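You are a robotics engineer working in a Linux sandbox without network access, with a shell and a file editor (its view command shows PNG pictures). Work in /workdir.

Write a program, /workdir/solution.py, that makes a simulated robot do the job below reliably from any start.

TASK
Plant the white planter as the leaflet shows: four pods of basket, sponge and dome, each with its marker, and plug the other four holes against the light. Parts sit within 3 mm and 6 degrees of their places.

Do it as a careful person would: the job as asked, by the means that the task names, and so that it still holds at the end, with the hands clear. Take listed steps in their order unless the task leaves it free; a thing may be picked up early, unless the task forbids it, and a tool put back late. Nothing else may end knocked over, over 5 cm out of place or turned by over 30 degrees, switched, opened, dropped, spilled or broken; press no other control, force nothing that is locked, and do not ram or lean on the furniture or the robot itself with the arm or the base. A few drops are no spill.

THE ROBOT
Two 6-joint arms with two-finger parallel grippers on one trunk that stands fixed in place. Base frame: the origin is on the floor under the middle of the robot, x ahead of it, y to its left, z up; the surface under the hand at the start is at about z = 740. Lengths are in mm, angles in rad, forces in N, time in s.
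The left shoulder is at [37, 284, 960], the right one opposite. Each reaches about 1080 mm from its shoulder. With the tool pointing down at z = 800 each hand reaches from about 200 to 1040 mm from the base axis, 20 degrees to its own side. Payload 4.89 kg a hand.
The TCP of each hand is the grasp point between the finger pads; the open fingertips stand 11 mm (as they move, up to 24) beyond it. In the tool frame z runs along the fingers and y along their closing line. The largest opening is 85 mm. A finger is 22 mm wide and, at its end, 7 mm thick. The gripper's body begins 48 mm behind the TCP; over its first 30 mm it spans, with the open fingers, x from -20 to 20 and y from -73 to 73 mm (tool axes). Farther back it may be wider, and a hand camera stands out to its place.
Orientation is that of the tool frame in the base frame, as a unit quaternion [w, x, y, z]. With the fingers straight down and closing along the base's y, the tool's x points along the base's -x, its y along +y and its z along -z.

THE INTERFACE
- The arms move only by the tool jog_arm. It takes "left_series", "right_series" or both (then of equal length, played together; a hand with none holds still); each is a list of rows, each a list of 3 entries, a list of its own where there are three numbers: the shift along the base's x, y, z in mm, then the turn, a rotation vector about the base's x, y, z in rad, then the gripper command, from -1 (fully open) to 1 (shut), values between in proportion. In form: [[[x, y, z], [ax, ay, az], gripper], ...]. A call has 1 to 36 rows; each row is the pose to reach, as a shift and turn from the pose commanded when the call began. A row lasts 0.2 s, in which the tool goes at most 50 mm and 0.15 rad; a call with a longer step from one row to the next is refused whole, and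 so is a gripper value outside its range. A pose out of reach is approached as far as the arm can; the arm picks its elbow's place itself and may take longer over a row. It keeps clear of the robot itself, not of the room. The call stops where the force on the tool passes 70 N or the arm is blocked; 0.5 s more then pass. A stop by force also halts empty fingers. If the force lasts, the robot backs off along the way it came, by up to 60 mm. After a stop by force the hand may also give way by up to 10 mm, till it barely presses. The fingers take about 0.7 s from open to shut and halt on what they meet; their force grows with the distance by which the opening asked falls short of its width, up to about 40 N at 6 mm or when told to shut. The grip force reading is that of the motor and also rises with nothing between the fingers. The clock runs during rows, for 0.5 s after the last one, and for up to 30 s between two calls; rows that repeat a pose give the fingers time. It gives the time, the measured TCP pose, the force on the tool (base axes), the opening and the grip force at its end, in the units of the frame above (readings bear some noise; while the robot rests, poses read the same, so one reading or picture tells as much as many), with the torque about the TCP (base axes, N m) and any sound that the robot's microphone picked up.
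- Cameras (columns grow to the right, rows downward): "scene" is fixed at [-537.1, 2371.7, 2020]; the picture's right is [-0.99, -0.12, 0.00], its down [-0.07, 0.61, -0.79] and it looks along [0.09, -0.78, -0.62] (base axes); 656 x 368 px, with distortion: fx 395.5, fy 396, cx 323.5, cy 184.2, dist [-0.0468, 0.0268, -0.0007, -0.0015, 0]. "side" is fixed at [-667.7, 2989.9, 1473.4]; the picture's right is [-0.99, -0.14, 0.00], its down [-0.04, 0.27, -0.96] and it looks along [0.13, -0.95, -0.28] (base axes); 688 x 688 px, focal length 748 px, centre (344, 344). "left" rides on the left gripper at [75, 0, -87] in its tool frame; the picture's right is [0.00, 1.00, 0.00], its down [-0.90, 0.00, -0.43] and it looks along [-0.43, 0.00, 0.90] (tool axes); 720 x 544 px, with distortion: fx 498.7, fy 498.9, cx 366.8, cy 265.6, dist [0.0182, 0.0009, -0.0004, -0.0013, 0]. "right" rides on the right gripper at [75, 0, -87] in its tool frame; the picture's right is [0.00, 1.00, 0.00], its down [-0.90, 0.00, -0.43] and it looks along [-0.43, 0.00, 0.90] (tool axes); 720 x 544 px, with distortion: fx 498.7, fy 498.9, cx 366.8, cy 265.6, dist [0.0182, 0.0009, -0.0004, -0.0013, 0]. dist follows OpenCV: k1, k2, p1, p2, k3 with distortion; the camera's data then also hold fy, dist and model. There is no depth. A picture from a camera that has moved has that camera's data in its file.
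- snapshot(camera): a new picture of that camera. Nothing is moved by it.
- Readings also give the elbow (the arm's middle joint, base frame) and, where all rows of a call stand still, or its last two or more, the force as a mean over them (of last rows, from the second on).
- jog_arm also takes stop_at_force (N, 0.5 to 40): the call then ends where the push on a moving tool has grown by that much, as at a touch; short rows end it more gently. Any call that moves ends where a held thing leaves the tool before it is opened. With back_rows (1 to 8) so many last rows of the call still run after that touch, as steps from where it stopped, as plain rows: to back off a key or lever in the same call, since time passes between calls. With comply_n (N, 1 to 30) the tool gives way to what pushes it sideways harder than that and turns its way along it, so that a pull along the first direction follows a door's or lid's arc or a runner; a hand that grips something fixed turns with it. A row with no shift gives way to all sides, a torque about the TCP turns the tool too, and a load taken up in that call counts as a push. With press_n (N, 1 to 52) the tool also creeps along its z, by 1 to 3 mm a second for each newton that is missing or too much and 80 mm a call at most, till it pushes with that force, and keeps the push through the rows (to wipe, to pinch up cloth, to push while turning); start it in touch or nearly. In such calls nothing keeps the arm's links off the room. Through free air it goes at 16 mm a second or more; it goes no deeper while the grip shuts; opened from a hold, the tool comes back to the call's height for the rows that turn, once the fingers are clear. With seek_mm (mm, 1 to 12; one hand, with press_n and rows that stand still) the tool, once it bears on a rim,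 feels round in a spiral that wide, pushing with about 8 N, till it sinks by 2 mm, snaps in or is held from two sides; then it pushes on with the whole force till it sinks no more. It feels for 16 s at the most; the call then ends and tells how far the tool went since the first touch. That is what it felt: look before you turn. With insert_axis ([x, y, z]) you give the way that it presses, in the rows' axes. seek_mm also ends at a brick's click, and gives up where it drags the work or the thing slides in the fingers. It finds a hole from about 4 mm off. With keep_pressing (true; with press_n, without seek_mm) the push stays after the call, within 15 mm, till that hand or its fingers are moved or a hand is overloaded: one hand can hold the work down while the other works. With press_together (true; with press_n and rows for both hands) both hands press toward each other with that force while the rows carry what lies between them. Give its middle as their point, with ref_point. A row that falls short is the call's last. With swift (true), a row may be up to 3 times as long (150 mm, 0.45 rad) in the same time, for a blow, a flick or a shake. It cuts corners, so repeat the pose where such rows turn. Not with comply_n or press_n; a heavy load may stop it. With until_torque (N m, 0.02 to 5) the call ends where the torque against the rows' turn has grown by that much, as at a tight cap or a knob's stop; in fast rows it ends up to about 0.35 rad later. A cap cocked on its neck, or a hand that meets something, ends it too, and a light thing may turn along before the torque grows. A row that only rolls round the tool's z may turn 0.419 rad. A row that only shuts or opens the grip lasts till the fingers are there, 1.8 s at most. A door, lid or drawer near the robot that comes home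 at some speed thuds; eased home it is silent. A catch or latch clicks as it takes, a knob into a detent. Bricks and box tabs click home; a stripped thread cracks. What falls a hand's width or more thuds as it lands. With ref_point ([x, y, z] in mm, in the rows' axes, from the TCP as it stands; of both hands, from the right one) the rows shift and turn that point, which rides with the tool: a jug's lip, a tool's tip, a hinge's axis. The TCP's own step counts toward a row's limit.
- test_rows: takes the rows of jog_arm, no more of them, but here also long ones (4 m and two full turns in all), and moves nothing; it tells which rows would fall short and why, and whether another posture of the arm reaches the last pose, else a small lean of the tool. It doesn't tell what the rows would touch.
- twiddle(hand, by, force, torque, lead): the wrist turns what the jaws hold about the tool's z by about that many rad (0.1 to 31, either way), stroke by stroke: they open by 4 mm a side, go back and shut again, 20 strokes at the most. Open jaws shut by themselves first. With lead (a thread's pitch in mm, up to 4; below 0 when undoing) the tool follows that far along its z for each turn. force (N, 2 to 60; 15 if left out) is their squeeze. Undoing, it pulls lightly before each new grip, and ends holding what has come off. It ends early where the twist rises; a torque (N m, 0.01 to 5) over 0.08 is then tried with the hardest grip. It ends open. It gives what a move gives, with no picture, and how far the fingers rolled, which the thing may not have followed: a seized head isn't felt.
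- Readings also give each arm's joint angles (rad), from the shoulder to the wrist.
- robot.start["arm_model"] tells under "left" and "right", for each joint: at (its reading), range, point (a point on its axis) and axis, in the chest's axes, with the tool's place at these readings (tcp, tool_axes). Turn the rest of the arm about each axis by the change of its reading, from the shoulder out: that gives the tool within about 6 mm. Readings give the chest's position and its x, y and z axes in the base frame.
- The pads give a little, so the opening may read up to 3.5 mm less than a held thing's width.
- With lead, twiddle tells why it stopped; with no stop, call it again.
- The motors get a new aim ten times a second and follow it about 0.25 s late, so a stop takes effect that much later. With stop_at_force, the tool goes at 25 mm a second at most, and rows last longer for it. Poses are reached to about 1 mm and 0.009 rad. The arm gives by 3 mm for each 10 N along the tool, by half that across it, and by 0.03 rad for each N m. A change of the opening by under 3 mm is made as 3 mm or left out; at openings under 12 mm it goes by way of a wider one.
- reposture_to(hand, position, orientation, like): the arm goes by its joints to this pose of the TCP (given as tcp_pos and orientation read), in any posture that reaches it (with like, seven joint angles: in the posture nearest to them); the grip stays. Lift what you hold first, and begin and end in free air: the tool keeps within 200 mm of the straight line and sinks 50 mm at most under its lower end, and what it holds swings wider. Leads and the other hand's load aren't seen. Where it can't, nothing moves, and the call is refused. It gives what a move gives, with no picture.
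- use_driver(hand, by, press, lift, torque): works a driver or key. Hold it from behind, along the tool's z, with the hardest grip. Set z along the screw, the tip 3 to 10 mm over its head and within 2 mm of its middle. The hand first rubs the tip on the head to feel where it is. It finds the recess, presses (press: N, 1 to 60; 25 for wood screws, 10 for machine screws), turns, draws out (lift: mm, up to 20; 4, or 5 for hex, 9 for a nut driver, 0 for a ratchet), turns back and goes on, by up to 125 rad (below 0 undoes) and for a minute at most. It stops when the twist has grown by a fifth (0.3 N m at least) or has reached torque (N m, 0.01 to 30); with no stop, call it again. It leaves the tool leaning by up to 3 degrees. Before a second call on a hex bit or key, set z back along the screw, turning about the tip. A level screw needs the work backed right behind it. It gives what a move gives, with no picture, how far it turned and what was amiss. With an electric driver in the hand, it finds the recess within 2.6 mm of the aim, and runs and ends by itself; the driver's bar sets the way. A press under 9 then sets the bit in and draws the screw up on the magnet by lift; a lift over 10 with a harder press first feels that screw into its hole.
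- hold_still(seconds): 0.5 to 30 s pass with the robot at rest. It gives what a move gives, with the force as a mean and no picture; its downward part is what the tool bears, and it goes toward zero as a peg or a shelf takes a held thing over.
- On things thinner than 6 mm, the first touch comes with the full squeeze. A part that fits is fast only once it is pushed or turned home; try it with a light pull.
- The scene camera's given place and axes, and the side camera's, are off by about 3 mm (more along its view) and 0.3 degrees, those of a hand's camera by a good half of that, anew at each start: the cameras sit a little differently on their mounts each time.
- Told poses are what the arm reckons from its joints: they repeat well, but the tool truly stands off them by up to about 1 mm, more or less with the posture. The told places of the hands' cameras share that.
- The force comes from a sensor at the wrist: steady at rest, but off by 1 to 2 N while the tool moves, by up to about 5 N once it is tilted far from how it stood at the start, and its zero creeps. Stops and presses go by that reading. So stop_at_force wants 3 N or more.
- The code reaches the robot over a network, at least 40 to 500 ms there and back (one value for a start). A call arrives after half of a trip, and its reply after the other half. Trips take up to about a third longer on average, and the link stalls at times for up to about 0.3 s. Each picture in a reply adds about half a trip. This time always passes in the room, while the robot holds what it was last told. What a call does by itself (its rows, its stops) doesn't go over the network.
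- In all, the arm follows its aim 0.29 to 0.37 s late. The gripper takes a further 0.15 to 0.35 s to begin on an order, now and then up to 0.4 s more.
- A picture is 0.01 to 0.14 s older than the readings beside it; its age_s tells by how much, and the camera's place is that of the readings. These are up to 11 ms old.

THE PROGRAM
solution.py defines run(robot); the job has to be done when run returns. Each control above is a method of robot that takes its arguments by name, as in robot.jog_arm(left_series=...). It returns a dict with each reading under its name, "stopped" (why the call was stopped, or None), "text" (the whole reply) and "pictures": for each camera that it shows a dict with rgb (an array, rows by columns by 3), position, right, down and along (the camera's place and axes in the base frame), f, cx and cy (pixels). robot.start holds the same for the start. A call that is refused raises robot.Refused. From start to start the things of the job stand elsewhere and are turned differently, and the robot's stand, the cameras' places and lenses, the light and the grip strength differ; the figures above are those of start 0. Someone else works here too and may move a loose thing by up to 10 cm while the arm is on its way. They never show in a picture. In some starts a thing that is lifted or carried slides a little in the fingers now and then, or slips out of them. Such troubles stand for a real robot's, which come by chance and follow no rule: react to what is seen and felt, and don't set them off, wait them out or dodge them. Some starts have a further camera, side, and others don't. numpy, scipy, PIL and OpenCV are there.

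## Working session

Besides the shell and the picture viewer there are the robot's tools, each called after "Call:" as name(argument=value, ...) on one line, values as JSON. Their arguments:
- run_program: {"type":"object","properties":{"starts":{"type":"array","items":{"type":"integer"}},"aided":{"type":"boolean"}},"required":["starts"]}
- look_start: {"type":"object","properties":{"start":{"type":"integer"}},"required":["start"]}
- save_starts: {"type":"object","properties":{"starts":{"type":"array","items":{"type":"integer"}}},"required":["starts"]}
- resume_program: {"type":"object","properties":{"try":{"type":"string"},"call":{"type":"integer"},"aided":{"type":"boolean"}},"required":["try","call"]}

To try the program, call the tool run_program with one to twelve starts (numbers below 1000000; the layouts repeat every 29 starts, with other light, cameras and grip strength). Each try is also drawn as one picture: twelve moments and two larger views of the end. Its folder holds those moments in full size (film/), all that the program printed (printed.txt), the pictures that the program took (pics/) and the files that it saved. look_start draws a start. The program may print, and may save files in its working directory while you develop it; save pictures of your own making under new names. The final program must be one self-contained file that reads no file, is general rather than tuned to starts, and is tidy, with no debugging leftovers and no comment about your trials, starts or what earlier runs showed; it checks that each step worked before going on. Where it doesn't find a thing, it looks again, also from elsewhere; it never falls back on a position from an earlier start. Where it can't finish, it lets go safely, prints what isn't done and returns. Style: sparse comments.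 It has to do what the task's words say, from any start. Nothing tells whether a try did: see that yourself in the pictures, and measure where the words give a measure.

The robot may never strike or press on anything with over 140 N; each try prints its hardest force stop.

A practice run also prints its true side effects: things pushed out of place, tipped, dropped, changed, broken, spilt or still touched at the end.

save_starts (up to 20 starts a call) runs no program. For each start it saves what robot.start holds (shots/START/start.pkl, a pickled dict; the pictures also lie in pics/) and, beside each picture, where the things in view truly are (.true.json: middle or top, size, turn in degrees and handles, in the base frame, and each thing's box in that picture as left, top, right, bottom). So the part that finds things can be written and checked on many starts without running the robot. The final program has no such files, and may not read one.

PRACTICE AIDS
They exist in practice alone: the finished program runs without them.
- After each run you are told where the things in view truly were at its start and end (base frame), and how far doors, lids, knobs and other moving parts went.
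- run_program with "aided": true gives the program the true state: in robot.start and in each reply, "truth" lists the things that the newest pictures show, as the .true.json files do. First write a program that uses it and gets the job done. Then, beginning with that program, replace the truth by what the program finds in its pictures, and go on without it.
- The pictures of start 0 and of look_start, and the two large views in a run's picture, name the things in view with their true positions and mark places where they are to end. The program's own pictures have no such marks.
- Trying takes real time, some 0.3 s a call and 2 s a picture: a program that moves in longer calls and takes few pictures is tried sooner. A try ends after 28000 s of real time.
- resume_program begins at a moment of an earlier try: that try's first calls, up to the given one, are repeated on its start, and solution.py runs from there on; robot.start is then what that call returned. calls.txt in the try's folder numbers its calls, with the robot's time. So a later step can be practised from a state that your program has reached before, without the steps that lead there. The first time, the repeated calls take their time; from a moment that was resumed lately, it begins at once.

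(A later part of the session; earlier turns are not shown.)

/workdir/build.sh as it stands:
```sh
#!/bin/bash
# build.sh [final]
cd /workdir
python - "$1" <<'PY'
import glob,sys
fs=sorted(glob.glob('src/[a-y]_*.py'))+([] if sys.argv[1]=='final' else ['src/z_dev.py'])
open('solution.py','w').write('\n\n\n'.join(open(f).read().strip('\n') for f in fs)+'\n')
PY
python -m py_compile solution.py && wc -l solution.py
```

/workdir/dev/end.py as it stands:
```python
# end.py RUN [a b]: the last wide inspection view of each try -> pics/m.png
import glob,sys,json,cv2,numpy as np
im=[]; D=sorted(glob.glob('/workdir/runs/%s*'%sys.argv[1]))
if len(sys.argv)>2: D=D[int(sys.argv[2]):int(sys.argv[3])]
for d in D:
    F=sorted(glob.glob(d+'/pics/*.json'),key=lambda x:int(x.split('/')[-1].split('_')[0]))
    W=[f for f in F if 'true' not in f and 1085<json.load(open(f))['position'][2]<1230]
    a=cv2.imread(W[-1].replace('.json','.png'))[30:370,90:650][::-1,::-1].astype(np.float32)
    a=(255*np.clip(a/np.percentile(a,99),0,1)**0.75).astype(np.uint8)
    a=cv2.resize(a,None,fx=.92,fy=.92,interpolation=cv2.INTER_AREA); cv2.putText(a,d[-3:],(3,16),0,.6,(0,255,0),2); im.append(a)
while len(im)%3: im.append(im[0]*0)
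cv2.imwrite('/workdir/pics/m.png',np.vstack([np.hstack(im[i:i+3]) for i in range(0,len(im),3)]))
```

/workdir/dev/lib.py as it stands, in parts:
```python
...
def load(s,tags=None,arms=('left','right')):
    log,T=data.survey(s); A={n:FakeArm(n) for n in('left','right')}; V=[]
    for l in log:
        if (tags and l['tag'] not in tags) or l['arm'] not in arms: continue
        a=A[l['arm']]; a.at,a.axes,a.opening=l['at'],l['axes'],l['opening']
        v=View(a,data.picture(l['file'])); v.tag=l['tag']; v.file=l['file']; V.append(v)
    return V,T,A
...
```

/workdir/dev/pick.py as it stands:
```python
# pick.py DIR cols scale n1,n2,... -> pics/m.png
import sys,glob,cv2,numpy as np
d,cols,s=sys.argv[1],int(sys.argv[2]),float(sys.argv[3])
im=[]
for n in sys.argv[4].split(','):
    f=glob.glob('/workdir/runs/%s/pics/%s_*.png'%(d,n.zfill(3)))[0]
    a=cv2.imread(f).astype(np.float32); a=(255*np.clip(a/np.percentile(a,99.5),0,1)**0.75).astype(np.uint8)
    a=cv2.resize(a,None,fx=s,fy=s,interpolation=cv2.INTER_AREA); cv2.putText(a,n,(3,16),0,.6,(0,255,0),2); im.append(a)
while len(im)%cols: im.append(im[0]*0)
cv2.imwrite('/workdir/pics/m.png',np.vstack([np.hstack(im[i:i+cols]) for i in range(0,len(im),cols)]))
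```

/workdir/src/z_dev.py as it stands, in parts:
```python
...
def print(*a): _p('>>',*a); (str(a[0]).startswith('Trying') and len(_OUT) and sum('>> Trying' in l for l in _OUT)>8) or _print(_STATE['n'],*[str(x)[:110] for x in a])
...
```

Call:
run_program(starts=[369,370,371,373,374,380,385,390,392,394,395,396])

```text
start 369: the program ran to its end; ended at 1181 s after 501 calls; force stops 0; side effects: none; picture: runs/058_start369/film.png
truly, at the start (base frame, mm): white planter middle [719.0, 1.0, 787.0], turned -90.0 degrees; pod basket middle [601.0, 251.0, 773.0], turned -90.0 degrees; sown peat sponge middle [588.0, 386.0, 750.0], turned 177.0 degrees; pod dome middle [567.0, -161.0, 756.0], turned 59.0 degrees; hole plug middle [601.0, -317.0, 759.0], turned -90.0 degrees; basil marker middle [601.0, -384.0, 794.0], turned -90.0 degrees; pod basket middle [673.0, 251.0, 773.0], turned -90.0 degrees; sown peat sponge middle [692.0, 357.0, 768.0], turned 27.0 degrees; pod dome middle [685.0, -188.0, 759.0], turned 13.0 degrees; hole plug middle [673.0, -317.0, 759.0], turned -65.0 degrees; dill marker middle [673.0, -384.0, 794.0], turned -90.0 degrees; pod basket middle [745.0, 251.0, 773.0], turned -90.0 degrees; sown peat sponge middle [745.0, 326.0, 768.0], turned -90.0 degrees; pod dome middle [745.0, -244.0, 765.0], turned -90.0 degrees; hole plug middle [737.0, -326.0, 759.0], turned 107.0 degrees; thyme marker middle [745.0, -384.0, 794.0], turned -90.0 degrees
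truly, at the end (base frame, mm): white planter middle [719.0, 2.0, 787.0], turned -90.0 degrees; pod basket middle [687.0, 120.0, 810.0], turned -105.0 degrees; sown peat sponge middle [751.0, -95.0, 807.0], turned -13.0 degrees; pod dome middle [752.0, -95.0, 844.0], turned 71.0 degrees; hole plug middle [688.0, 48.0, 835.0], turned 91.0 degrees; pod basket middle [751.0, 49.0, 810.0], turned -105.0 degrees; sown peat sponge middle [687.0, 120.0, 807.0], turned 19.0 degrees; pod dome middle [751.0, 49.0, 844.0], turned -44.0 degrees; hole plug middle [751.0, -22.0, 835.0], turned 91.0 degrees; pod basket middle [687.0, -23.0, 810.0], turned -110.0 degrees; sown peat sponge middle [752.0, 50.0, 807.0], turned -104.0 degrees; pod dome middle [688.0, -24.0, 844.0], turned -60.0 degrees; hole plug middle [688.0, -95.0, 835.0], turned -89.0 degrees; pod basket middle [751.0, -95.0, 810.0], turned 44.0 degrees; sown peat sponge middle [687.0, -23.0, 807.0], turned -176.0 degrees; pod dome middle [687.0, 120.0, 844.0], turned -60.0 degrees
Trying again: the plug was not gripped

start 370: the program ran to its end; ended at 1081 s after 454 calls; force stops 0; side effects: none; picture: runs/058_start370/film.png
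truly, at the start (base frame, mm): white planter middle [659.0, 19.0, 787.0], turned -92.0 degrees; pod basket middle [514.0, 215.0, 773.0], turned -80.0 degrees; sown peat sponge middle [522.0, 335.0, 768.0], turned -8.0 degrees; pod dome middle [504.0, -159.0, 756.0], turned 158.0 degrees; hole plug middle [538.0, -334.0, 759.0], turned 21.0 degrees; basil marker middle [548.0, -406.0, 794.0], turned -86.0 degrees; pod basket middle [623.0, 251.0, 773.0], turned -90.0 degrees; sown peat sponge middle [623.0, 326.0, 768.0], turned -90.0 degrees; pod dome middle [573.0, -254.0, 765.0], turned -132.0 degrees; hole plug middle [615.0, -335.0, 759.0], turned -61.0 degrees; dill marker middle [620.0, -401.0, 794.0], turned -86.0 degrees; pod basket middle [695.0, 251.0, 773.0], turned -90.0 degrees; sown peat sponge middle [695.0, 326.0, 768.0], turned -90.0 degrees; pod dome middle [688.0, -229.0, 765.0], turned 74.0 degrees; hole plug middle [687.0, -330.0, 759.0], turned -36.0 degrees; thyme marker middle [692.0, -397.0, 794.0], turned -86.0 degrees
truly, at the end (base frame, mm): white planter middle [659.0, 19.0, 787.0], turned -92.0 degrees; pod basket middle [633.0, 139.0, 810.0], turned -95.0 degrees; sown peat sponge middle [633.0, 139.0, 807.0], turned -19.0 degrees; pod dome middle [627.0, -4.0, 844.0], turned -178.0 degrees; hole plug middle [630.0, 67.0, 835.0], turned 88.0 degrees; basil marker middle [631.0, 108.0, 847.0], turned -92.0 degrees; pod basket middle [627.0, -5.0, 810.0], turned -122.0 degrees; sown peat sponge middle [694.0, 65.0, 807.0], turned -107.0 degrees; pod dome middle [688.0, -79.0, 844.0], turned -116.0 degrees; hole plug middle [697.0, 137.0, 835.0], turned 88.0 degrees; dill marker middle [692.0, 34.0, 847.0], turned -92.0 degrees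; pod basket middle [693.0, 64.0, 810.0], turned -107.0 degrees; sown peat sponge middle [626.0, -5.0, 807.0], turned -123.0 degrees; pod dome middle [693.0, 65.0, 844.0], turned 105.0 degrees; hole plug middle [691.0, -7.0, 835.0], turned 88.0 degrees; thyme marker middle [625.0, -35.0, 847.0], turned -92.0 degrees

start 371: the program ran to its end; ended at 1119 s after 484 calls; force stops 0; side effects: none; picture: runs/058_start371/film.png
truly, at the start (base frame, mm): white planter middle [624.0, -24.0, 787.0], turned -87.0 degrees; pod basket middle [551.0, 189.0, 755.0], turned -131.0 degrees; sown peat sponge middle [551.0, 326.0, 768.0], turned -90.0 degrees; pod dome middle [523.0, -236.0, 765.0], turned 68.0 degrees; hole plug middle [497.0, -295.0, 755.0], turned 173.0 degrees; basil marker middle [551.0, -384.0, 794.0], turned -90.0 degrees; pod basket middle [623.0, 251.0, 773.0], turned -90.0 degrees; sown peat sponge middle [609.0, 355.0, 768.0], turned 150.0 degrees; pod dome middle [623.0, -244.0, 765.0], turned -90.0 degrees; hole plug middle [623.0, -317.0, 759.0], turned -65.0 degrees; dill marker middle [623.0, -384.0, 794.0], turned -90.0 degrees; pod basket middle [706.0, 285.0, 773.0], turned 113.0 degrees; sown peat sponge middle [672.0, 356.0, 768.0], turned -83.0 degrees; pod dome middle [705.0, -231.0, 765.0], turned -106.0 degrees; hole plug middle [695.0, -317.0, 759.0], turned -40.0 degrees; thyme marker middle [695.0, -384.0, 794.0], turned -90.0 degrees
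truly, at the end (base frame, mm): white planter middle [624.0, -24.0, 787.0], turned -87.0 degrees; pod basket middle [661.0, -118.0, 810.0], turned -159.0 degrees; sown peat sponge middle [587.0, 94.0, 807.0], turned -101.0 degrees; pod dome middle [593.0, -50.0, 844.0], turned 87.0 degrees; hole plug middle [598.0, -123.0, 835.0], turned -86.0 degrees; basil marker middle [587.0, 62.0, 847.0], turned -86.0 degrees; pod basket middle [586.0, 93.0, 810.0], turned -102.0 degrees; sown peat sponge middle [654.0, 25.0, 807.0], turned 109.0 degrees; pod dome middle [661.0, -119.0, 844.0], turned -114.0 degrees; hole plug middle [649.0, 97.0, 835.0], turned 93.0 degrees; dill marker middle [655.0, -6.0, 847.0], turned -87.0 degrees; pod basket middle [593.0, -50.0, 810.0], turned 82.0 degrees; sown peat sponge middle [593.0, -51.0, 807.0], turned -105.0 degrees; pod dome middle [586.0, 94.0, 844.0], turned -44.0 degrees; hole plug middle [589.0, 22.0, 835.0], turned 93.0 degrees; thyme marker middle [595.0, -81.0, 847.0], turned -87.0 degrees

start 373: the program ran to its end; ended at 1562 s after 693 calls; force stops 0; side effects: none; picture: runs/058_start373/film.png
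truly, at the start (base frame, mm): white planter middle [496.0, 17.0, 787.0], turned -86.0 degrees; pod basket middle [320.0, 252.0, 752.0], turned -98.0 degrees; sown peat sponge middle [390.0, 382.0, 750.0], turned 167.0 degrees; basil marker middle [401.0, -384.0, 794.0], turned -90.0 degrees; pod basket middle [473.0, 251.0, 773.0], turned -90.0 degrees; sown peat sponge middle [492.0, 355.0, 768.0], turned -154.0 degrees; pod dome middle [443.0, -246.0, 765.0], turned -127.0 degrees; hole plug middle [473.0, -317.0, 759.0], turned -65.0 degrees; dill marker middle [473.0, -384.0, 794.0], turned -90.0 degrees; pod basket middle [538.0, 217.0, 773.0], turned 7.0 degrees; sown peat sponge middle [569.0, 388.0, 750.0], turned 175.0 degrees; pod dome middle [516.0, -230.0, 765.0], turned -67.0 degrees; hole plug middle [545.0, -317.0, 759.0], turned -40.0 degrees; thyme marker middle [545.0, -384.0, 794.0], turned -90.0 degrees; pod basket middle [622.0, 152.0, 764.0], turned 96.0 degrees; sown peat sponge middle [617.0, 326.0, 768.0], turned -90.0 degrees
truly, at the end (base frame, mm): white planter middle [496.0, 17.0, 787.0], turned -86.0 degrees; pod basket middle [535.0, -77.0, 810.0], turned -40.0 degrees; sown peat sponge middle [535.0, -77.0, 807.0], turned 65.0 degrees; pod dome middle [467.0, -9.0, 844.0], turned 93.0 degrees; hole plug middle [519.0, 138.0, 835.0], turned 95.0 degrees; pod basket middle [456.0, 135.0, 810.0], turned -116.0 degrees; sown peat sponge middle [456.0, 135.0, 807.0], turned -160.0 degrees; pod basket middle [524.0, 67.0, 810.0], turned -79.0 degrees; sown peat sponge middle [467.0, -10.0, 807.0], turned 18.0 degrees; pod dome middle [525.0, 67.0, 844.0], turned -34.0 degrees; thyme marker middle [469.0, -41.0, 847.0], turned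 -86.0 degrees; pod basket middle [467.0, -10.0, 810.0], turned 57.0 degrees; sown peat sponge middle [525.0, 67.0, 807.0], turned -114.0 degrees; pod dome middle [455.0, 134.0, 844.0], turned -52.0 degrees; mint marker middle [538.0, -108.0, 847.0], turned -86.0 degrees; dome board middle [509.0, -309.0, 759.0], turned -90.0 degrees
Trying again: the basket was not gripped
Trying again: the basket was not gripped
Trying again: the sponge did not go into its hole
Trying again: there is no free way for the arm
Set but not confirmed: the sponge at hole 5
Set but not confirmed: the sponge at hole 8

start 374: the program ran to its end; ended at 1074 s after 496 calls; force stops 0; side effects: none; picture: runs/058_start374/film.png
truly, at the start (base frame, mm): white planter middle [702.0, 11.0, 787.0], turned -79.0 degrees; pod basket middle [496.0, 188.0, 755.0], turned 167.0 degrees; sown peat sponge middle [489.0, 349.0, 750.0], turned -92.0 degrees; pod dome middle [507.0, -166.0, 756.0], turned -108.0 degrees; hole plug middle [543.0, -335.0, 759.0], turned -90.0 degrees; basil marker middle [543.0, -402.0, 794.0], turned -90.0 degrees; pod basket middle [623.0, 251.0, 773.0], turned -90.0 degrees; sown peat sponge middle [603.0, 385.0, 750.0], turned 180.0 degrees; pod dome middle [600.0, -235.0, 765.0], turned -113.0 degrees; hole plug middle [615.0, -335.0, 759.0], turned -65.0 degrees; dill marker middle [615.0, -402.0, 794.0], turned -90.0 degrees; pod basket middle [695.0, 251.0, 773.0], turned -90.0 degrees; sown peat sponge middle [695.0, 326.0, 768.0], turned -90.0 degrees; pod dome middle [686.0, -261.0, 765.0], turned -90.0 degrees; hole plug middle [687.0, -334.0, 759.0], turned -40.0 degrees; pod basket middle [767.0, 251.0, 773.0], turned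 -90.0 degrees
truly, at the end (base frame, mm): white planter middle [702.0, 11.0, 787.0], turned -79.0 degrees; pod basket middle [751.0, -78.0, 810.0], turned -92.0 degrees; sown peat sponge middle [675.0, -19.0, 807.0], turned 58.0 degrees; pod dome middle [675.0, -20.0, 844.0], turned -77.0 degrees; hole plug middle [712.0, 134.0, 835.0], turned 101.0 degrees; basil marker middle [655.0, 92.0, 847.0], turned -80.0 degrees; pod basket middle [649.0, 122.0, 810.0], turned -122.0 degrees; sown peat sponge middle [751.0, -78.0, 807.0], turned 59.0 degrees; pod dome middle [752.0, -78.0, 844.0], turned -102.0 degrees; hole plug middle [662.0, 52.0, 835.0], turned 101.0 degrees; pod basket middle [725.0, 63.0, 810.0], turned -97.0 degrees; sown peat sponge middle [648.0, 122.0, 807.0], turned -109.0 degrees; pod dome middle [725.0, 63.0, 844.0], turned -64.0 degrees; hole plug middle [689.0, -90.0, 835.0], turned 101.0 degrees; pod basket middle [675.0, -19.0, 810.0], turned -110.0 degrees; sown peat sponge middle [725.0, 63.0, 807.0], turned -109.0 degrees
Trying again: the plug slipped out of the fingers

start 380: the program ran to its end; ended at 1297 s after 506 calls; force stops 0; side effects: none; picture: runs/058_start380/film.png
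truly, at the start (base frame, mm): white planter middle [717.0, -12.0, 787.0], turned 103.0 degrees; pod basket middle [517.0, 259.0, 752.0], turned 70.0 degrees; sown peat sponge middle [582.0, 286.0, 768.0], turned -5.0 degrees; pod dome middle [568.0, -119.0, 757.0], turned -170.0 degrees; hole plug middle [544.0, -309.0, 751.0], turned -63.0 degrees; basil marker middle [601.0, -384.0, 794.0], turned -90.0 degrees; pod basket middle [673.0, 251.0, 773.0], turned -90.0 degrees; sown peat sponge middle [646.0, 356.0, 768.0], turned -56.0 degrees; pod dome middle [644.0, -249.0, 765.0], turned -64.0 degrees; hole plug middle [673.0, -317.0, 759.0], turned -65.0 degrees; dill marker middle [673.0, -384.0, 794.0], turned -90.0 degrees; pod basket middle [745.0, 251.0, 773.0], turned -90.0 degrees; sown peat sponge middle [745.0, 326.0, 768.0], turned -90.0 degrees; pod dome middle [745.0, -244.0, 765.0], turned -90.0 degrees; hole plug middle [745.0, -317.0, 759.0], turned -40.0 degrees; thyme marker middle [745.0, -384.0, 794.0], turned -90.0 degrees
truly, at the end (base frame, mm): white planter middle [717.0, -12.0, 787.0], turned 103.0 degrees; pod basket middle [696.0, -65.0, 810.0], turned -162.0 degrees; sown peat sponge middle [774.0, -121.0, 807.0], turned -24.0 degrees; pod dome middle [742.0, 19.0, 844.0], turned -176.0 degrees; basil marker middle [767.0, -90.0, 847.0], turned 102.0 degrees; pod basket middle [663.0, 76.0, 810.0], turned -108.0 degrees; sown peat sponge middle [664.0, 75.0, 807.0], turned -74.0 degrees; pod dome middle [696.0, -65.0, 844.0], turned -51.0 degrees; dill marker middle [690.0, -34.0, 847.0], turned 103.0 degrees; pod basket middle [742.0, 20.0, 810.0], turned -107.0 degrees; sown peat sponge middle [743.0, 19.0, 807.0], turned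 -107.0 degrees; pod dome middle [774.0, -121.0, 844.0], turned -77.0 degrees; hole plug middle [759.0, -50.0, 835.0], turned 103.0 degrees; thyme marker middle [735.0, 50.0, 847.0], turned 103.0 degrees; pod basket middle [774.0, -121.0, 810.0], turned 145.0 degrees; sown peat sponge middle [696.0, -65.0, 807.0], turned -122.0 degrees

start 385: the program ran to its end; ended at 1385 s after 541 calls; force stops 0; side effects: none; picture: runs/058_start385/film.png
truly, at the start (base frame, mm): white planter middle [520.0, 2.0, 787.0], turned -90.0 degrees; pod basket middle [367.0, 230.0, 773.0], turned -47.0 degrees; sown peat sponge middle [437.0, 382.0, 750.0], turned 23.0 degrees; pod dome middle [372.0, -165.0, 756.0], turned 140.0 degrees; hole plug middle [377.0, -303.0, 759.0], turned 33.0 degrees; basil marker middle [408.0, -407.0, 794.0], turned -87.0 degrees; pod basket middle [473.0, 251.0, 773.0], turned -90.0 degrees; sown peat sponge middle [473.0, 326.0, 768.0], turned -90.0 degrees; pod dome middle [472.0, -263.0, 765.0], turned -87.0 degrees; hole plug middle [476.0, -336.0, 759.0], turned -62.0 degrees; dill marker middle [480.0, -403.0, 794.0], turned -87.0 degrees; pod basket middle [586.0, 188.0, 755.0], turned 171.0 degrees; sown peat sponge middle [545.0, 326.0, 768.0], turned -90.0 degrees; pod dome middle [553.0, -181.0, 757.0], turned -161.0 degrees; hole plug middle [548.0, -332.0, 759.0], turned -37.0 degrees; thyme marker middle [552.0, -399.0, 794.0], turned -87.0 degrees
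truly, at the end (base frame, mm): white planter middle [520.0, 2.0, 787.0], turned -90.0 degrees; pod basket middle [489.0, 122.0, 810.0], turned -59.0 degrees; sown peat sponge middle [551.0, -95.0, 807.0], turned -65.0 degrees; pod dome middle [489.0, -23.0, 844.0], turned 159.0 degrees; hole plug middle [489.0, 50.0, 835.0], turned 90.0 degrees; basil marker middle [489.0, 90.0, 847.0], turned -90.0 degrees; pod basket middle [489.0, -23.0, 810.0], turned -120.0 degrees; sown peat sponge middle [489.0, 122.0, 807.0], turned -106.0 degrees; pod dome middle [552.0, -95.0, 844.0], turned -70.0 degrees; hole plug middle [554.0, 121.0, 835.0], turned 90.0 degrees; dill marker middle [553.0, 18.0, 847.0], turned -90.0 degrees; pod basket middle [551.0, -95.0, 810.0], turned -163.0 degrees; sown peat sponge middle [488.0, -23.0, 807.0], turned -120.0 degrees; pod dome middle [489.0, 121.0, 844.0], turned 19.0 degrees; hole plug middle [488.0, -95.0, 835.0], turned 90.0 degrees; thyme marker middle [488.0, -54.0, 847.0], turned -90.0 degrees
Trying again: the plug slipped out of the fingers

start 390: the program ran to its end; ended at 1131 s after 507 calls; force stops 0; side effects: none; picture: runs/058_start390/film.png
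truly, at the start (base frame, mm): white planter middle [463.0, -11.0, 787.0], turned -88.0 degrees; pod basket middle [305.0, 233.0, 752.0], turned -64.0 degrees; sown peat sponge middle [361.0, 310.0, 768.0], turned 93.0 degrees; pod dome middle [389.0, -245.0, 765.0], turned 135.0 degrees; pod basket middle [473.0, 251.0, 773.0], turned -90.0 degrees; sown peat sponge middle [473.0, 326.0, 768.0], turned -90.0 degrees; pod dome middle [473.0, -241.0, 765.0], turned -92.0 degrees; hole plug middle [470.0, -314.0, 759.0], turned -67.0 degrees; dill marker middle [468.0, -381.0, 794.0], turned -92.0 degrees; pod basket middle [548.0, 218.0, 773.0], turned 89.0 degrees; sown peat sponge middle [585.0, 384.0, 750.0], turned 166.0 degrees; pod dome middle [544.0, -244.0, 765.0], turned -92.0 degrees; hole plug middle [542.0, -317.0, 759.0], turned -42.0 degrees; thyme marker middle [540.0, -384.0, 794.0], turned -92.0 degrees; pod basket middle [638.0, 160.0, 764.0], turned 65.0 degrees; sown peat sponge middle [635.0, 287.0, 768.0], turned -74.0 degrees
truly, at the end (base frame, mm): white planter middle [463.0, -11.0, 787.0], turned -88.0 degrees; pod basket middle [498.0, -107.0, 810.0], turned 116.0 degrees; sown peat sponge middle [426.0, 106.0, 807.0], turned 82.0 degrees; pod dome middle [432.0, -38.0, 844.0], turned 163.0 degrees; hole plug middle [429.0, 34.0, 835.0], turned 92.0 degrees; pod basket middle [426.0, 106.0, 810.0], turned -118.0 degrees; sown peat sponge middle [493.0, 37.0, 807.0], turned -117.0 degrees; pod dome middle [499.0, -106.0, 844.0], turned -76.0 degrees; hole plug middle [490.0, 108.0, 835.0], turned 92.0 degrees; dill marker middle [494.0, 6.0, 847.0], turned -88.0 degrees; pod basket middle [493.0, 37.0, 810.0], turned 61.0 degrees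; sown peat sponge middle [497.0, -107.0, 807.0], turned 42.0 degrees; pod dome middle [493.0, 38.0, 844.0], turned -60.0 degrees; hole plug middle [496.0, -36.0, 835.0], turned 93.0 degrees; thyme marker middle [434.0, -69.0, 847.0], turned -88.0 degrees; pod basket middle [432.0, -37.0, 810.0], turned 26.0 degrees
Trying again: the plug is no longer where it was

start 392: the program ran to its end; ended at 1178 s after 495 calls; force stops 0; side effects: none; picture: runs/058_start392/film.png
truly, at the start (base frame, mm): white planter middle [683.0, 22.0, 787.0], turned -117.0 degrees; pod basket middle [551.0, 251.0, 773.0], turned -90.0 degrees; sown peat sponge middle [486.0, 301.0, 750.0], turned -72.0 degrees; pod dome middle [551.0, -244.0, 765.0], turned -90.0 degrees; hole plug middle [551.0, -317.0, 759.0], turned -90.0 degrees; pod basket middle [623.0, 251.0, 773.0], turned -90.0 degrees; sown peat sponge middle [581.0, 381.0, 750.0], turned 1.0 degrees; pod dome middle [612.0, -210.0, 765.0], turned 48.0 degrees; hole plug middle [623.0, -317.0, 759.0], turned -65.0 degrees; dill marker middle [623.0, -384.0, 794.0], turned -90.0 degrees; pod basket middle [695.0, 251.0, 773.0], turned -90.0 degrees; sown peat sponge middle [654.0, 381.0, 750.0], turned 17.0 degrees; pod dome middle [695.0, -244.0, 765.0], turned -90.0 degrees; hole plug middle [695.0, -317.0, 759.0], turned -40.0 degrees; thyme marker middle [695.0, -384.0, 794.0], turned -90.0 degrees; pod basket middle [767.0, 251.0, 773.0], turned -90.0 degrees
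truly, at the end (base frame, mm): white planter middle [683.0, 22.0, 787.0], turned -117.0 degrees; pod basket middle [709.0, 142.0, 810.0], turned -102.0 degrees; sown peat sponge middle [732.0, 50.0, 807.0], turned 139.0 degrees; pod dome middle [668.0, -79.0, 844.0], turned -71.0 degrees; hole plug middle [676.0, 79.0, 835.0], turned 63.0 degrees; basil marker middle [694.0, 115.0, 847.0], turned -117.0 degrees; pod basket middle [643.0, 14.0, 810.0], turned -117.0 degrees; sown peat sponge middle [643.0, 15.0, 807.0], turned -121.0 degrees; pod dome middle [643.0, 14.0, 844.0], turned 85.0 degrees; hole plug middle [611.0, -50.0, 835.0], turned 63.0 degrees; dill marker middle [719.0, 22.0, 847.0], turned -117.0 degrees; pod basket middle [668.0, -79.0, 810.0], turned -89.0 degrees; sown peat sponge middle [668.0, -78.0, 807.0], turned -59.0 degrees; pod dome middle [708.0, 143.0, 844.0], turned -57.0 degrees; hole plug middle [700.0, -14.0, 835.0], turned 63.0 degrees; thyme marker middle [629.0, -14.0, 847.0], turned -117.0 degrees

start 394: the program ran to its end; ended at 1422 s after 559 calls; force stops 0; side effects: none; picture: runs/058_start394/film.png
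truly, at the start (base frame, mm): white planter middle [750.0, -12.0, 787.0], turned -97.0 degrees; pod basket middle [575.0, 215.0, 773.0], turned -149.0 degrees; sown peat sponge middle [559.0, 389.0, 750.0], turned 165.0 degrees; pod dome middle [614.0, -144.0, 756.0], turned -99.0 degrees; hole plug middle [575.0, -275.0, 759.0], turned -145.0 degrees; basil marker middle [594.0, -385.0, 794.0], turned -94.0 degrees; pod basket middle [687.0, 295.0, 773.0], turned 121.0 degrees; sown peat sponge middle [648.0, 371.0, 759.0], turned 128.0 degrees; pod dome middle [675.0, -249.0, 765.0], turned -94.0 degrees; hole plug middle [670.0, -322.0, 759.0], turned -69.0 degrees; dill marker middle [666.0, -389.0, 794.0], turned -94.0 degrees; pod basket middle [758.0, 188.0, 755.0], turned -145.0 degrees; sown peat sponge middle [704.0, 358.0, 768.0], turned -83.0 degrees; pod dome middle [747.0, -254.0, 765.0], turned -94.0 degrees; hole plug middle [742.0, -327.0, 759.0], turned -44.0 degrees; thyme marker middle [738.0, -394.0, 794.0], turned -94.0 degrees
truly, at the end (base frame, mm): white planter middle [750.0, -12.0, 787.0], turned -97.0 degrees; pod basket middle [733.0, 110.0, 810.0], turned -165.0 degrees; sown peat sponge middle [770.0, -112.0, 807.0], turned -5.0 degrees; pod dome middle [733.0, 111.0, 844.0], turned 11.0 degrees; hole plug middle [724.0, 39.0, 835.0], turned -96.0 degrees; pod basket middle [716.0, -33.0, 810.0], turned 97.0 degrees; sown peat sponge middle [734.0, 110.0, 807.0], turned 45.0 degrees; pod dome middle [716.0, -33.0, 844.0], turned -72.0 degrees; hole plug middle [780.0, -39.0, 835.0], turned 83.0 degrees; pod basket middle [770.0, -111.0, 810.0], turned -52.0 degrees; sown peat sponge middle [716.0, -32.0, 807.0], turned -98.0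 degrees; pod dome middle [770.0, -112.0, 844.0], turned -88.0 degrees; hole plug middle [707.0, -103.0, 835.0], turned 84.0 degrees; thyme marker middle [711.0, -63.0, 847.0], turned -97.0 degrees; pod basket middle [787.0, 32.0, 810.0], turned -117.0 degrees; sown peat sponge middle [788.0, 32.0, 807.0], turned -112.0 degrees

start 395: the program ran to its end; ended at 1175 s after 547 calls; force stops 0; side effects: none; picture: runs/058_start395/film.png
truly, at the start (base frame, mm): white planter middle [605.0, 6.0, 787.0], turned -87.0 degrees; pod basket middle [501.0, 251.0, 773.0], turned -90.0 degrees; sown peat sponge middle [460.0, 332.0, 768.0], turned 166.0 degrees; basil marker middle [501.0, -384.0, 794.0], turned -90.0 degrees; pod basket middle [563.0, 192.0, 764.0], turned -87.0 degrees; sown peat sponge middle [584.0, 358.0, 768.0], turned 55.0 degrees; pod dome middle [563.0, -205.0, 765.0], turned 128.0 degrees; hole plug middle [573.0, -317.0, 759.0], turned -65.0 degrees; dill marker middle [573.0, -384.0, 794.0], turned -90.0 degrees; pod basket middle [645.0, 251.0, 773.0], turned -90.0 degrees; sown peat sponge middle [655.0, 387.0, 750.0], turned 174.0 degrees; pod dome middle [640.0, -188.0, 759.0], turned 101.0 degrees; hole plug middle [645.0, -317.0, 759.0], turned -40.0 degrees; thyme marker middle [645.0, -384.0, 794.0], turned -90.0 degrees; pod basket middle [733.0, 116.0, 764.0], turned -178.0 degrees; sown peat sponge middle [717.0, 326.0, 768.0], turned -90.0 degrees
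truly, at the end (base frame, mm): white planter middle [605.0, 6.0, 787.0], turned -87.0 degrees; pod basket middle [568.0, 123.0, 810.0], turned -102.0 degrees; sown peat sponge middle [568.0, 123.0, 807.0], turned 158.0 degrees; pod dome middle [641.0, -89.0, 844.0], turned -10.0 degrees; hole plug middle [578.0, -93.0, 835.0], turned 94.0 degrees; basil marker middle [569.0, 92.0, 847.0], turned -87.0 degrees; pod basket middle [642.0, -90.0, 810.0], turned -51.0 degrees; sown peat sponge middle [574.0, -21.0, 807.0], turned 28.0 degrees; pod dome middle [574.0, -21.0, 844.0], turned 112.0 degrees; hole plug middle [631.0, 126.0, 835.0], turned 93.0 degrees; dill marker middle [637.0, 23.0, 847.0], turned -88.0 degrees; pod basket middle [575.0, -21.0, 810.0], turned -117.0 degrees; sown peat sponge middle [642.0, -90.0, 807.0], turned 3.0 degrees; pod dome middle [568.0, 123.0, 844.0], turned 58.0 degrees; hole plug middle [571.0, 52.0, 835.0], turned 93.0 degrees; thyme marker middle [576.0, -52.0, 847.0], turned -87.0 degrees
Trying again: the dome is no longer where it was

start 396: the program ran to its end; ended at 1189 s after 547 calls; force stops 0; side effects: none; picture: runs/058_start396/film.png
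truly, at the start (base frame, mm): white planter middle [513.0, -7.0, 787.0], turned -14.0 degrees; pod basket middle [401.0, 251.0, 773.0], turned -90.0 degrees; sown peat sponge middle [399.0, 355.0, 768.0], turned -86.0 degrees; hole plug middle [389.0, -316.0, 759.0], turned -59.0 degrees; pod basket middle [473.0, 251.0, 773.0], turned -90.0 degrees; sown peat sponge middle [510.0, 381.0, 750.0], turned 175.0 degrees; pod dome middle [473.0, -244.0, 765.0], turned -90.0 degrees; hole plug middle [473.0, -317.0, 759.0], turned -65.0 degrees; pod basket middle [524.0, 184.0, 755.0], turned 20.0 degrees; sown peat sponge middle [566.0, 355.0, 768.0], turned 166.0 degrees; pod dome middle [563.0, -189.0, 757.0], turned -77.0 degrees; hole plug middle [545.0, -317.0, 759.0], turned -40.0 degrees; thyme marker middle [545.0, -384.0, 794.0], turned -90.0 degrees; pod basket middle [639.0, 186.0, 755.0], turned 161.0 degrees; sown peat sponge middle [617.0, 326.0, 768.0], turned -90.0 degrees; pod dome middle [617.0, -244.0, 765.0], turned -90.0 degrees
truly, at the end (base frame, mm): white planter middle [513.0, -7.0, 787.0], turned -14.0 degrees; pod basket middle [390.0, -8.0, 810.0], turned -134.0 degrees; sown peat sponge middle [390.0, -8.0, 807.0], turned -111.0 degrees; pod dome middle [615.0, 1.0, 844.0], turned 158.0 degrees; hole plug middle [598.0, -61.0, 835.0], turned -14.0 degrees; pod basket middle [475.0, 36.0, 810.0], turned -119.0 degrees; sown peat sponge middle [615.0, 1.0, 807.0], turned 22.0 degrees; pod dome middle [390.0, -8.0, 844.0], turned -59.0 degrees; hole plug middle [459.0, -25.0, 835.0], turned -14.0 degrees; pod basket middle [529.0, -43.0, 810.0], turned 132.0 degrees; sown peat sponge middle [475.0, 36.0, 807.0], turned 139.0 degrees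; pod dome middle [528.0, -44.0, 844.0], turned -46.0 degrees; hole plug middle [545.0, 18.0, 835.0], turned -14.0 degrees; pod basket middle [615.0, 1.0, 810.0], turned 120.0 degrees; sown peat sponge middle [529.0, -44.0, 807.0], turned -119.0 degrees; pod dome middle [475.0, 36.0, 844.0], turned -60.0 degrees
```

```bash
cd /workdir && python dev/end.py 058 2>&1 | tail -5
```

```text
(no output)
```

View /workdir/pics/m.png

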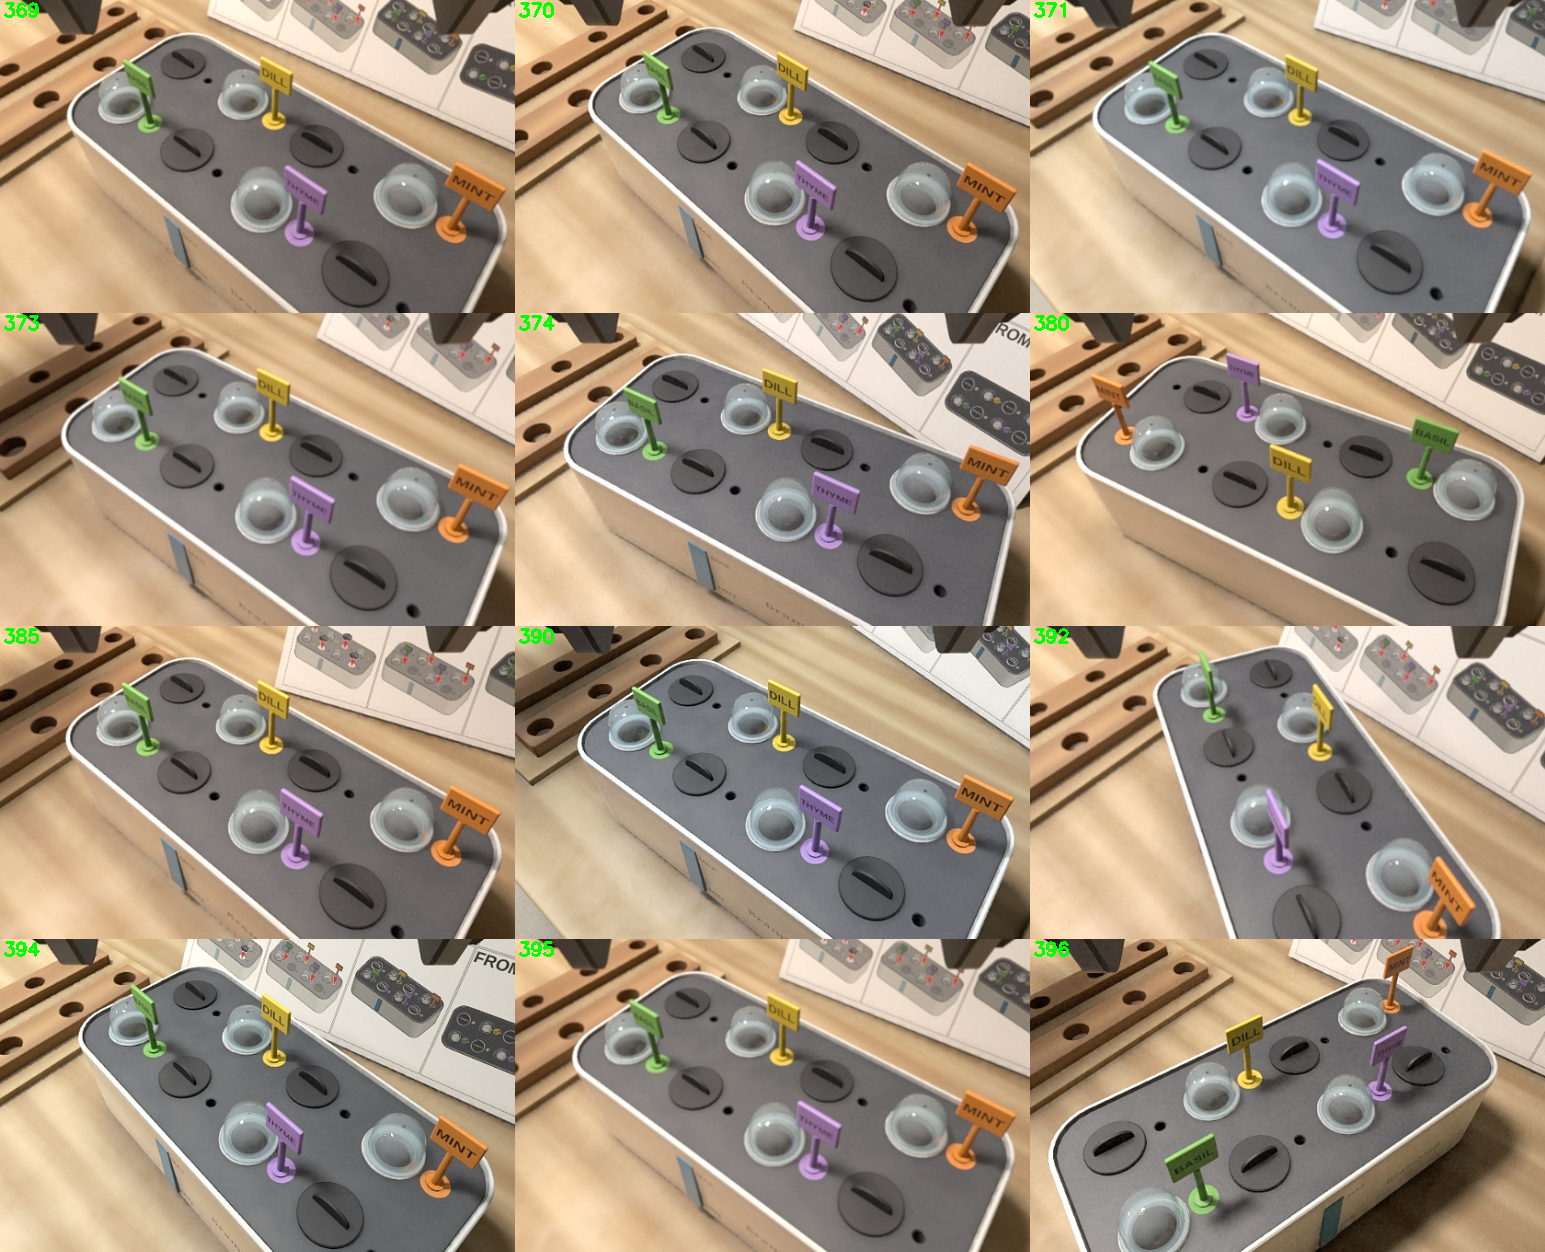

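```bash
cd /workdir && ./build.sh && grep -n "def peat_tint" -A22 solution.py && cat dev/sum.py
```

```text
2131 solution.py
873:def peat_tint(views, mouth):
874-    """How much browner than a basket's flange the inside of its mouth is, and what share of the flange peat hides."""
875-    inside = np.vstack([mouth - 4 * Z + radius * RING for radius in (3, 5, 7)])
876-    tints, hidden = [], [0]
877-    for view in views:
878-        flange = view.project(mouth + 17.75 * circle(60))
879-        brown, light = view.seen(-view.pale - 1.5 * view.green), sample(view.seen(view.light), flange)
880-        if np.isfinite(light).mean() > 0.5:
881-            white = known_mean(sample(brown, flange)[light >= np.nanmedian(light)])
882-            tints.append(known_mean(sample(brown, view.project(inside))) - white)
883-            hidden.append(np.mean((sample(brown, flange) > white + 0.35) & (light < np.nanmedian(light) - 0.4)))
884-    return known_mean(np.array(tints), default=0), max(hidden)
885-
886-
887-def spots_of(views, images, levels, size):
888-    """Places, the plainest first, at which all views show something of about this size."""
889-    volume = []
890-    for z in levels:
891-        points = np.dstack([GROUND, np.full(GROUND.shape[:2], z)])
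892-        values = np.array([sample(image, view.project(points)) for view, image in zip(views, images)])
893-        agreed = np.nansum(values, axis=0) / np.maximum(np.isfinite(values).sum(axis=0) + 0.3, 2.3)
894-        volume.append(blur(agreed.astype(np.float32) ** 2, size / CELL))
895-    volume = np.array(volume)
import sys,glob,re
# sum.py RUN : the log without the routine lines
for d in sorted(glob.glob('/workdir/runs/%s*'%sys.argv[1])):
    print('==',d.split('/')[-1]); L=open(d+'/dev.txt').read().split('\n'); keep=set()
    for i,l in enumerate(L):
        odd=any(w in l for w in('>>','CHAOS','heard','Traceback','Error','File ','look_around','end real','False','sank','search'))
        if 'examine' in l:
            m=re.search(r' t(\d+) az.* m([\d.]+)',l); t=re.search(r'true d\[(.*?)\] t(\d+)',l)
            odd=float(m[2])>.3 or int(m[1])>0 and '-t' in sys.argv or t and (max(abs(float(x)) for x in t[1].split(','))>2.5 or abs(int(t[2])-int(m[1]))>5)
        if 'held [' in l and 'true-prior' in l:
            a=[float(x) for x in re.search(r'held \[(.*?)\]',l)[1].split()]; b=[float(x) for x in re.search(r'tool\) \[(.*?)\]',l)[1].split(',')]
            odd=max(abs(x-y) for x,y in zip(a,b))>2.5
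        if odd: keep.add(i)
        if '>> Trying' in l and 'slipped' not in l: keep.update([i-1,i-2])
    known=set(); idle=0; last=None
    for i,l in enumerate(L):
        if 'look_around' in l or ' scan ' in l:
            now=set(re.findall(r'\w+\(-?\d+,-?\d+ t\d+ m[\d.-]+\)',l)); new=[q for q in now if q not in known and not any(q[:4]==k[:4] and abs(int(re.findall(r'-?\d+',q)[0])-int(re.findall(r'-?\d+',k)[0]))<4 and abs(int(re.findall(r'-?\d+',q)[1])-int(re.findall(r'-?\d+',k)[1]))<4 for k in known)]; known=now
            if ' scan ' in l: continue
            if not new: idle+=1; continue
            l=l[:l.index(']',l.index('look_around'))+1]+' NEW '+' '.join(new)
        if i in keep and 'heard:  thud' not in l and 'slipped' not in l or 'slipped' in l and not any('CHAOS' in m for m in L[i-4:i]):
            if idle: print('   (%d looks, nothing new)'%idle); idle=0
            print(re.sub(r'stopped in row \d+ \(\w+ hand\): ','',l)[:150])
```

Call:
run_program(starts=[373], aided=true)

```text
start 373: the program ran to its end; ended at 1109 s after 493 calls; force stops 0; side effects: none; picture: runs/059_start373/film.png
truly, at the start (base frame, mm): white planter middle [496.0, 17.0, 787.0], turned -86.0 degrees; pod basket middle [320.0, 252.0, 752.0], turned -98.0 degrees; sown peat sponge middle [390.0, 382.0, 750.0], turned 167.0 degrees; basil marker middle [401.0, -384.0, 794.0], turned -90.0 degrees; pod basket middle [473.0, 251.0, 773.0], turned -90.0 degrees; sown peat sponge middle [492.0, 355.0, 768.0], turned -154.0 degrees; pod dome middle [443.0, -246.0, 765.0], turned -127.0 degrees; hole plug middle [473.0, -317.0, 759.0], turned -65.0 degrees; dill marker middle [473.0, -384.0, 794.0], turned -90.0 degrees; pod basket middle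 [538.0, 217.0, 773.0], turned 7.0 degrees; sown peat sponge middle [569.0, 388.0, 750.0], turned 175.0 degrees; pod dome middle [516.0, -230.0, 765.0], turned -67.0 degrees; hole plug middle [545.0, -317.0, 759.0], turned -40.0 degrees; thyme marker middle [545.0, -384.0, 794.0], turned -90.0 degrees; pod basket middle [622.0, 152.0, 764.0], turned 96.0 degrees; sown peat sponge middle [617.0, 326.0, 768.0], turned -90.0 degrees
truly, at the end (base frame, mm): white planter middle [496.0, 17.0, 787.0], turned -86.0 degrees; pod basket middle [534.0, -76.0, 810.0], turned 20.0 degrees; sown peat sponge middle [466.0, -10.0, 807.0], turned 94.0 degrees; pod dome middle [466.0, -9.0, 844.0], turned 94.0 degrees; hole plug middle [519.0, 139.0, 835.0], turned 94.0 degrees; pod basket middle [456.0, 134.0, 810.0], turned -116.0 degrees; sown peat sponge middle [456.0, 134.0, 807.0], turned -174.0 degrees; pod basket middle [525.0, 68.0, 810.0], turned -60.0 degrees; sown peat sponge middle [535.0, -77.0, 807.0], turned 20.0 degrees; pod dome middle [525.0, 67.0, 844.0], turned -35.0 degrees; thyme marker middle [468.0, -40.0, 847.0], turned -85.0 degrees; pod basket middle [467.0, -10.0, 810.0], turned 56.0 degrees; sown peat sponge middle [525.0, 68.0, 807.0], turned -113.0 degrees; pod dome middle [456.0, 135.0, 844.0], turned -67.0 degrees; mint marker middle [538.0, -108.0, 847.0], turned -86.0 degrees; dome board middle [509.0, -309.0, 759.0], turned -90.0 degrees
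```

```bash
cd /workdir && cp solution_final_v2.py solution.py && grep "in_place sponge" runs/059_start373/dev.txt | cut -c1-80; grep -h "in_place sponge" runs/04[123]_*/dev.txt | sed 's/.*\(True\|False\) \[/\1 /; s/\].*//' | sort -k2 -n | awk '{a[NR]=$0} END{for(i=1;i<=6;i++)printf "%s; ",a[i]; print "median",a[int(NR/2)],NR}'; cat > dev/plist.py <<'E'
# plist.py DIR a b : picture number, call, camera place
import glob,json,sys
D='/workdir/runs/'+sys.argv[1]
F=sorted([f for f in glob.glob(D+'/pics/*.json') if 'true' not in f and not f.split('/')[-1].startswith('000')],key=lambda x:int(x.split('/')[-1].split('_')[0]))
S=[int(l.split()[0]) for l in open(D+'/calls.txt') if 'snapshot' in l]
print('; '.join('%s/%d %s'%(f.split('/')[-1].split('_')[0],s,','.join('%d'%v for v in json.load(open(f))['position'])) for f,s in zip(F,S) if int(sys.argv[2])<=s<=int(sys.argv[3])))
E
python dev/plist.py 058_start373 40 400
```

```text
[230 511] in_place sponge 0 True [0.53 0.  ]  | true d[0.7, -0.1, 0.0] t0 y-174
[230 511] in_place sponge 3 True [0.54 0.  ] 
[230 511] in_place sponge 4 True [0.54 0.  ]  | true d[1.2, -0.7, 0.0] t0 y94
[230 511] in_place sponge 7 True [0.5 0. ]  | true d[1.2, -0.9, 0.0] t0 y20
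True 0.43 0.  ; True 0.44 0.  ; True 0.46 0.  ; True 0.47 0.  ; True 0.47 0.  ; True 0.49 0.  ; median True 0.56 0.   132
053/41 302,186,957; 057/44 399,249,936; 064/50 368,322,969; 067/52 390,167,1004; 074/58 432,305,915; 078/61 674,262,915; 081/63 527,238,970; 086/67 500,149,937; 093/73 472,289,969; 095/75 459,99,1004; 103/81 600,288,906; 105/83 758,198,905; 108/85 612,174,962; 111/88 546,149,928; 122/98 481,268,948; 125/100 692,272,905; 127/102 607,174,962; 131/105 698,17,892; 133/107 558,36,1010; 135/109 523,233,1010; 138/111 691,263,1009; 140/113 582,277,906; 142/115 619,64,905; 145/117 669,168,962; 148/120 617,188,928; 155/126 555,235,969; 157/128 411,37,1003; 164/134 250,127,898; 167/137 291,303,947; 170/139 301,267,954; 173/142 264,255,914; 184/152 402,371,900; 188/155 307,631,901; 190/157 352,519,957; 193/160 420,466,920; 205/170 337,632,910; 208/173 432,370,910; 210/175 402,482,967; 214/178 344,479,928; 220/184 401,506,969; 222/186 480,-30,1003; 229/192 337,150,1100; 231/194 337,-119,1100; 233/196 400,17,981; 235/198 502,195,980; 238/200 473,155,1047; 240/202 427,27,1048; 242/204 544,-40,1047; 244/206 332,-11,981; 246/208 489,119,981; 249/210 448,90,1048; 251/212 360,-13,1047; 253/214 448,-116,1047; 255/216 400,-79,980; 258/218 558,52,980; 260/220 517,23,1048; 262/222 430,-79,1048; 264/224 517,-183,1047; 267/227 357,-103,999; 270/229 357,79,1000; 272/231 438,-2,1056; 275/234 415,155,1000; 277/236 415,-26,1000; 279/238 498,55,1057; 283/241 641,163,988; 287/245 426,-169,1001; 289/247 464,44,1000; 291/249 508,-68,1056; 304/261 392,-76,998; 306/263 508,-215,998; 308/265 527,-103,1054; 311/267 462,-199,952; 313/269 423,13,952; 315/271 507,-66,1009; 317/273 334,149,1101; 319/275 334,-119,1100; 322/278 385,260,909; 325/280 424,474,910; 328/283 418,353,925; 334/289 426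,306,962; 336/291 388,165,991; 342/297 477,323,909; 345/299 595,182,909; 348/302 543,324,925; 354/308 511,278,962; 356/310 458,96,990; 362/316 438,338,892; 365/318 501,507,892; 367/320 550,403,949; 371/324 570,450,912; 378/331 474,434,891; 380/333 356,57,920; 387/339 367,238,895; 389/341 525,329,895; 391/343 377,354,951; 394/346 409,439,913; 401/353 441,529,888; 404/355 449,14,918; 409/360 448,-64,949; 411/362 448,14,918; 416/367 448,-65,949; 418/369 448,14,918; 429/379 447,406,904; 431/381 563,265,904; 433/383 574,379,960; 436/386 520,406,916; 442/392 536,294,961; 444/394 479,-29,991; 450/400 336,149,1099
```

```bash
cd /workdir && python dev/pick.py 058_start373 4 0.55 111,122,131,148,167,173,229,231,238,240,253,272,283,291,308,317
```

```text
(no output)
```

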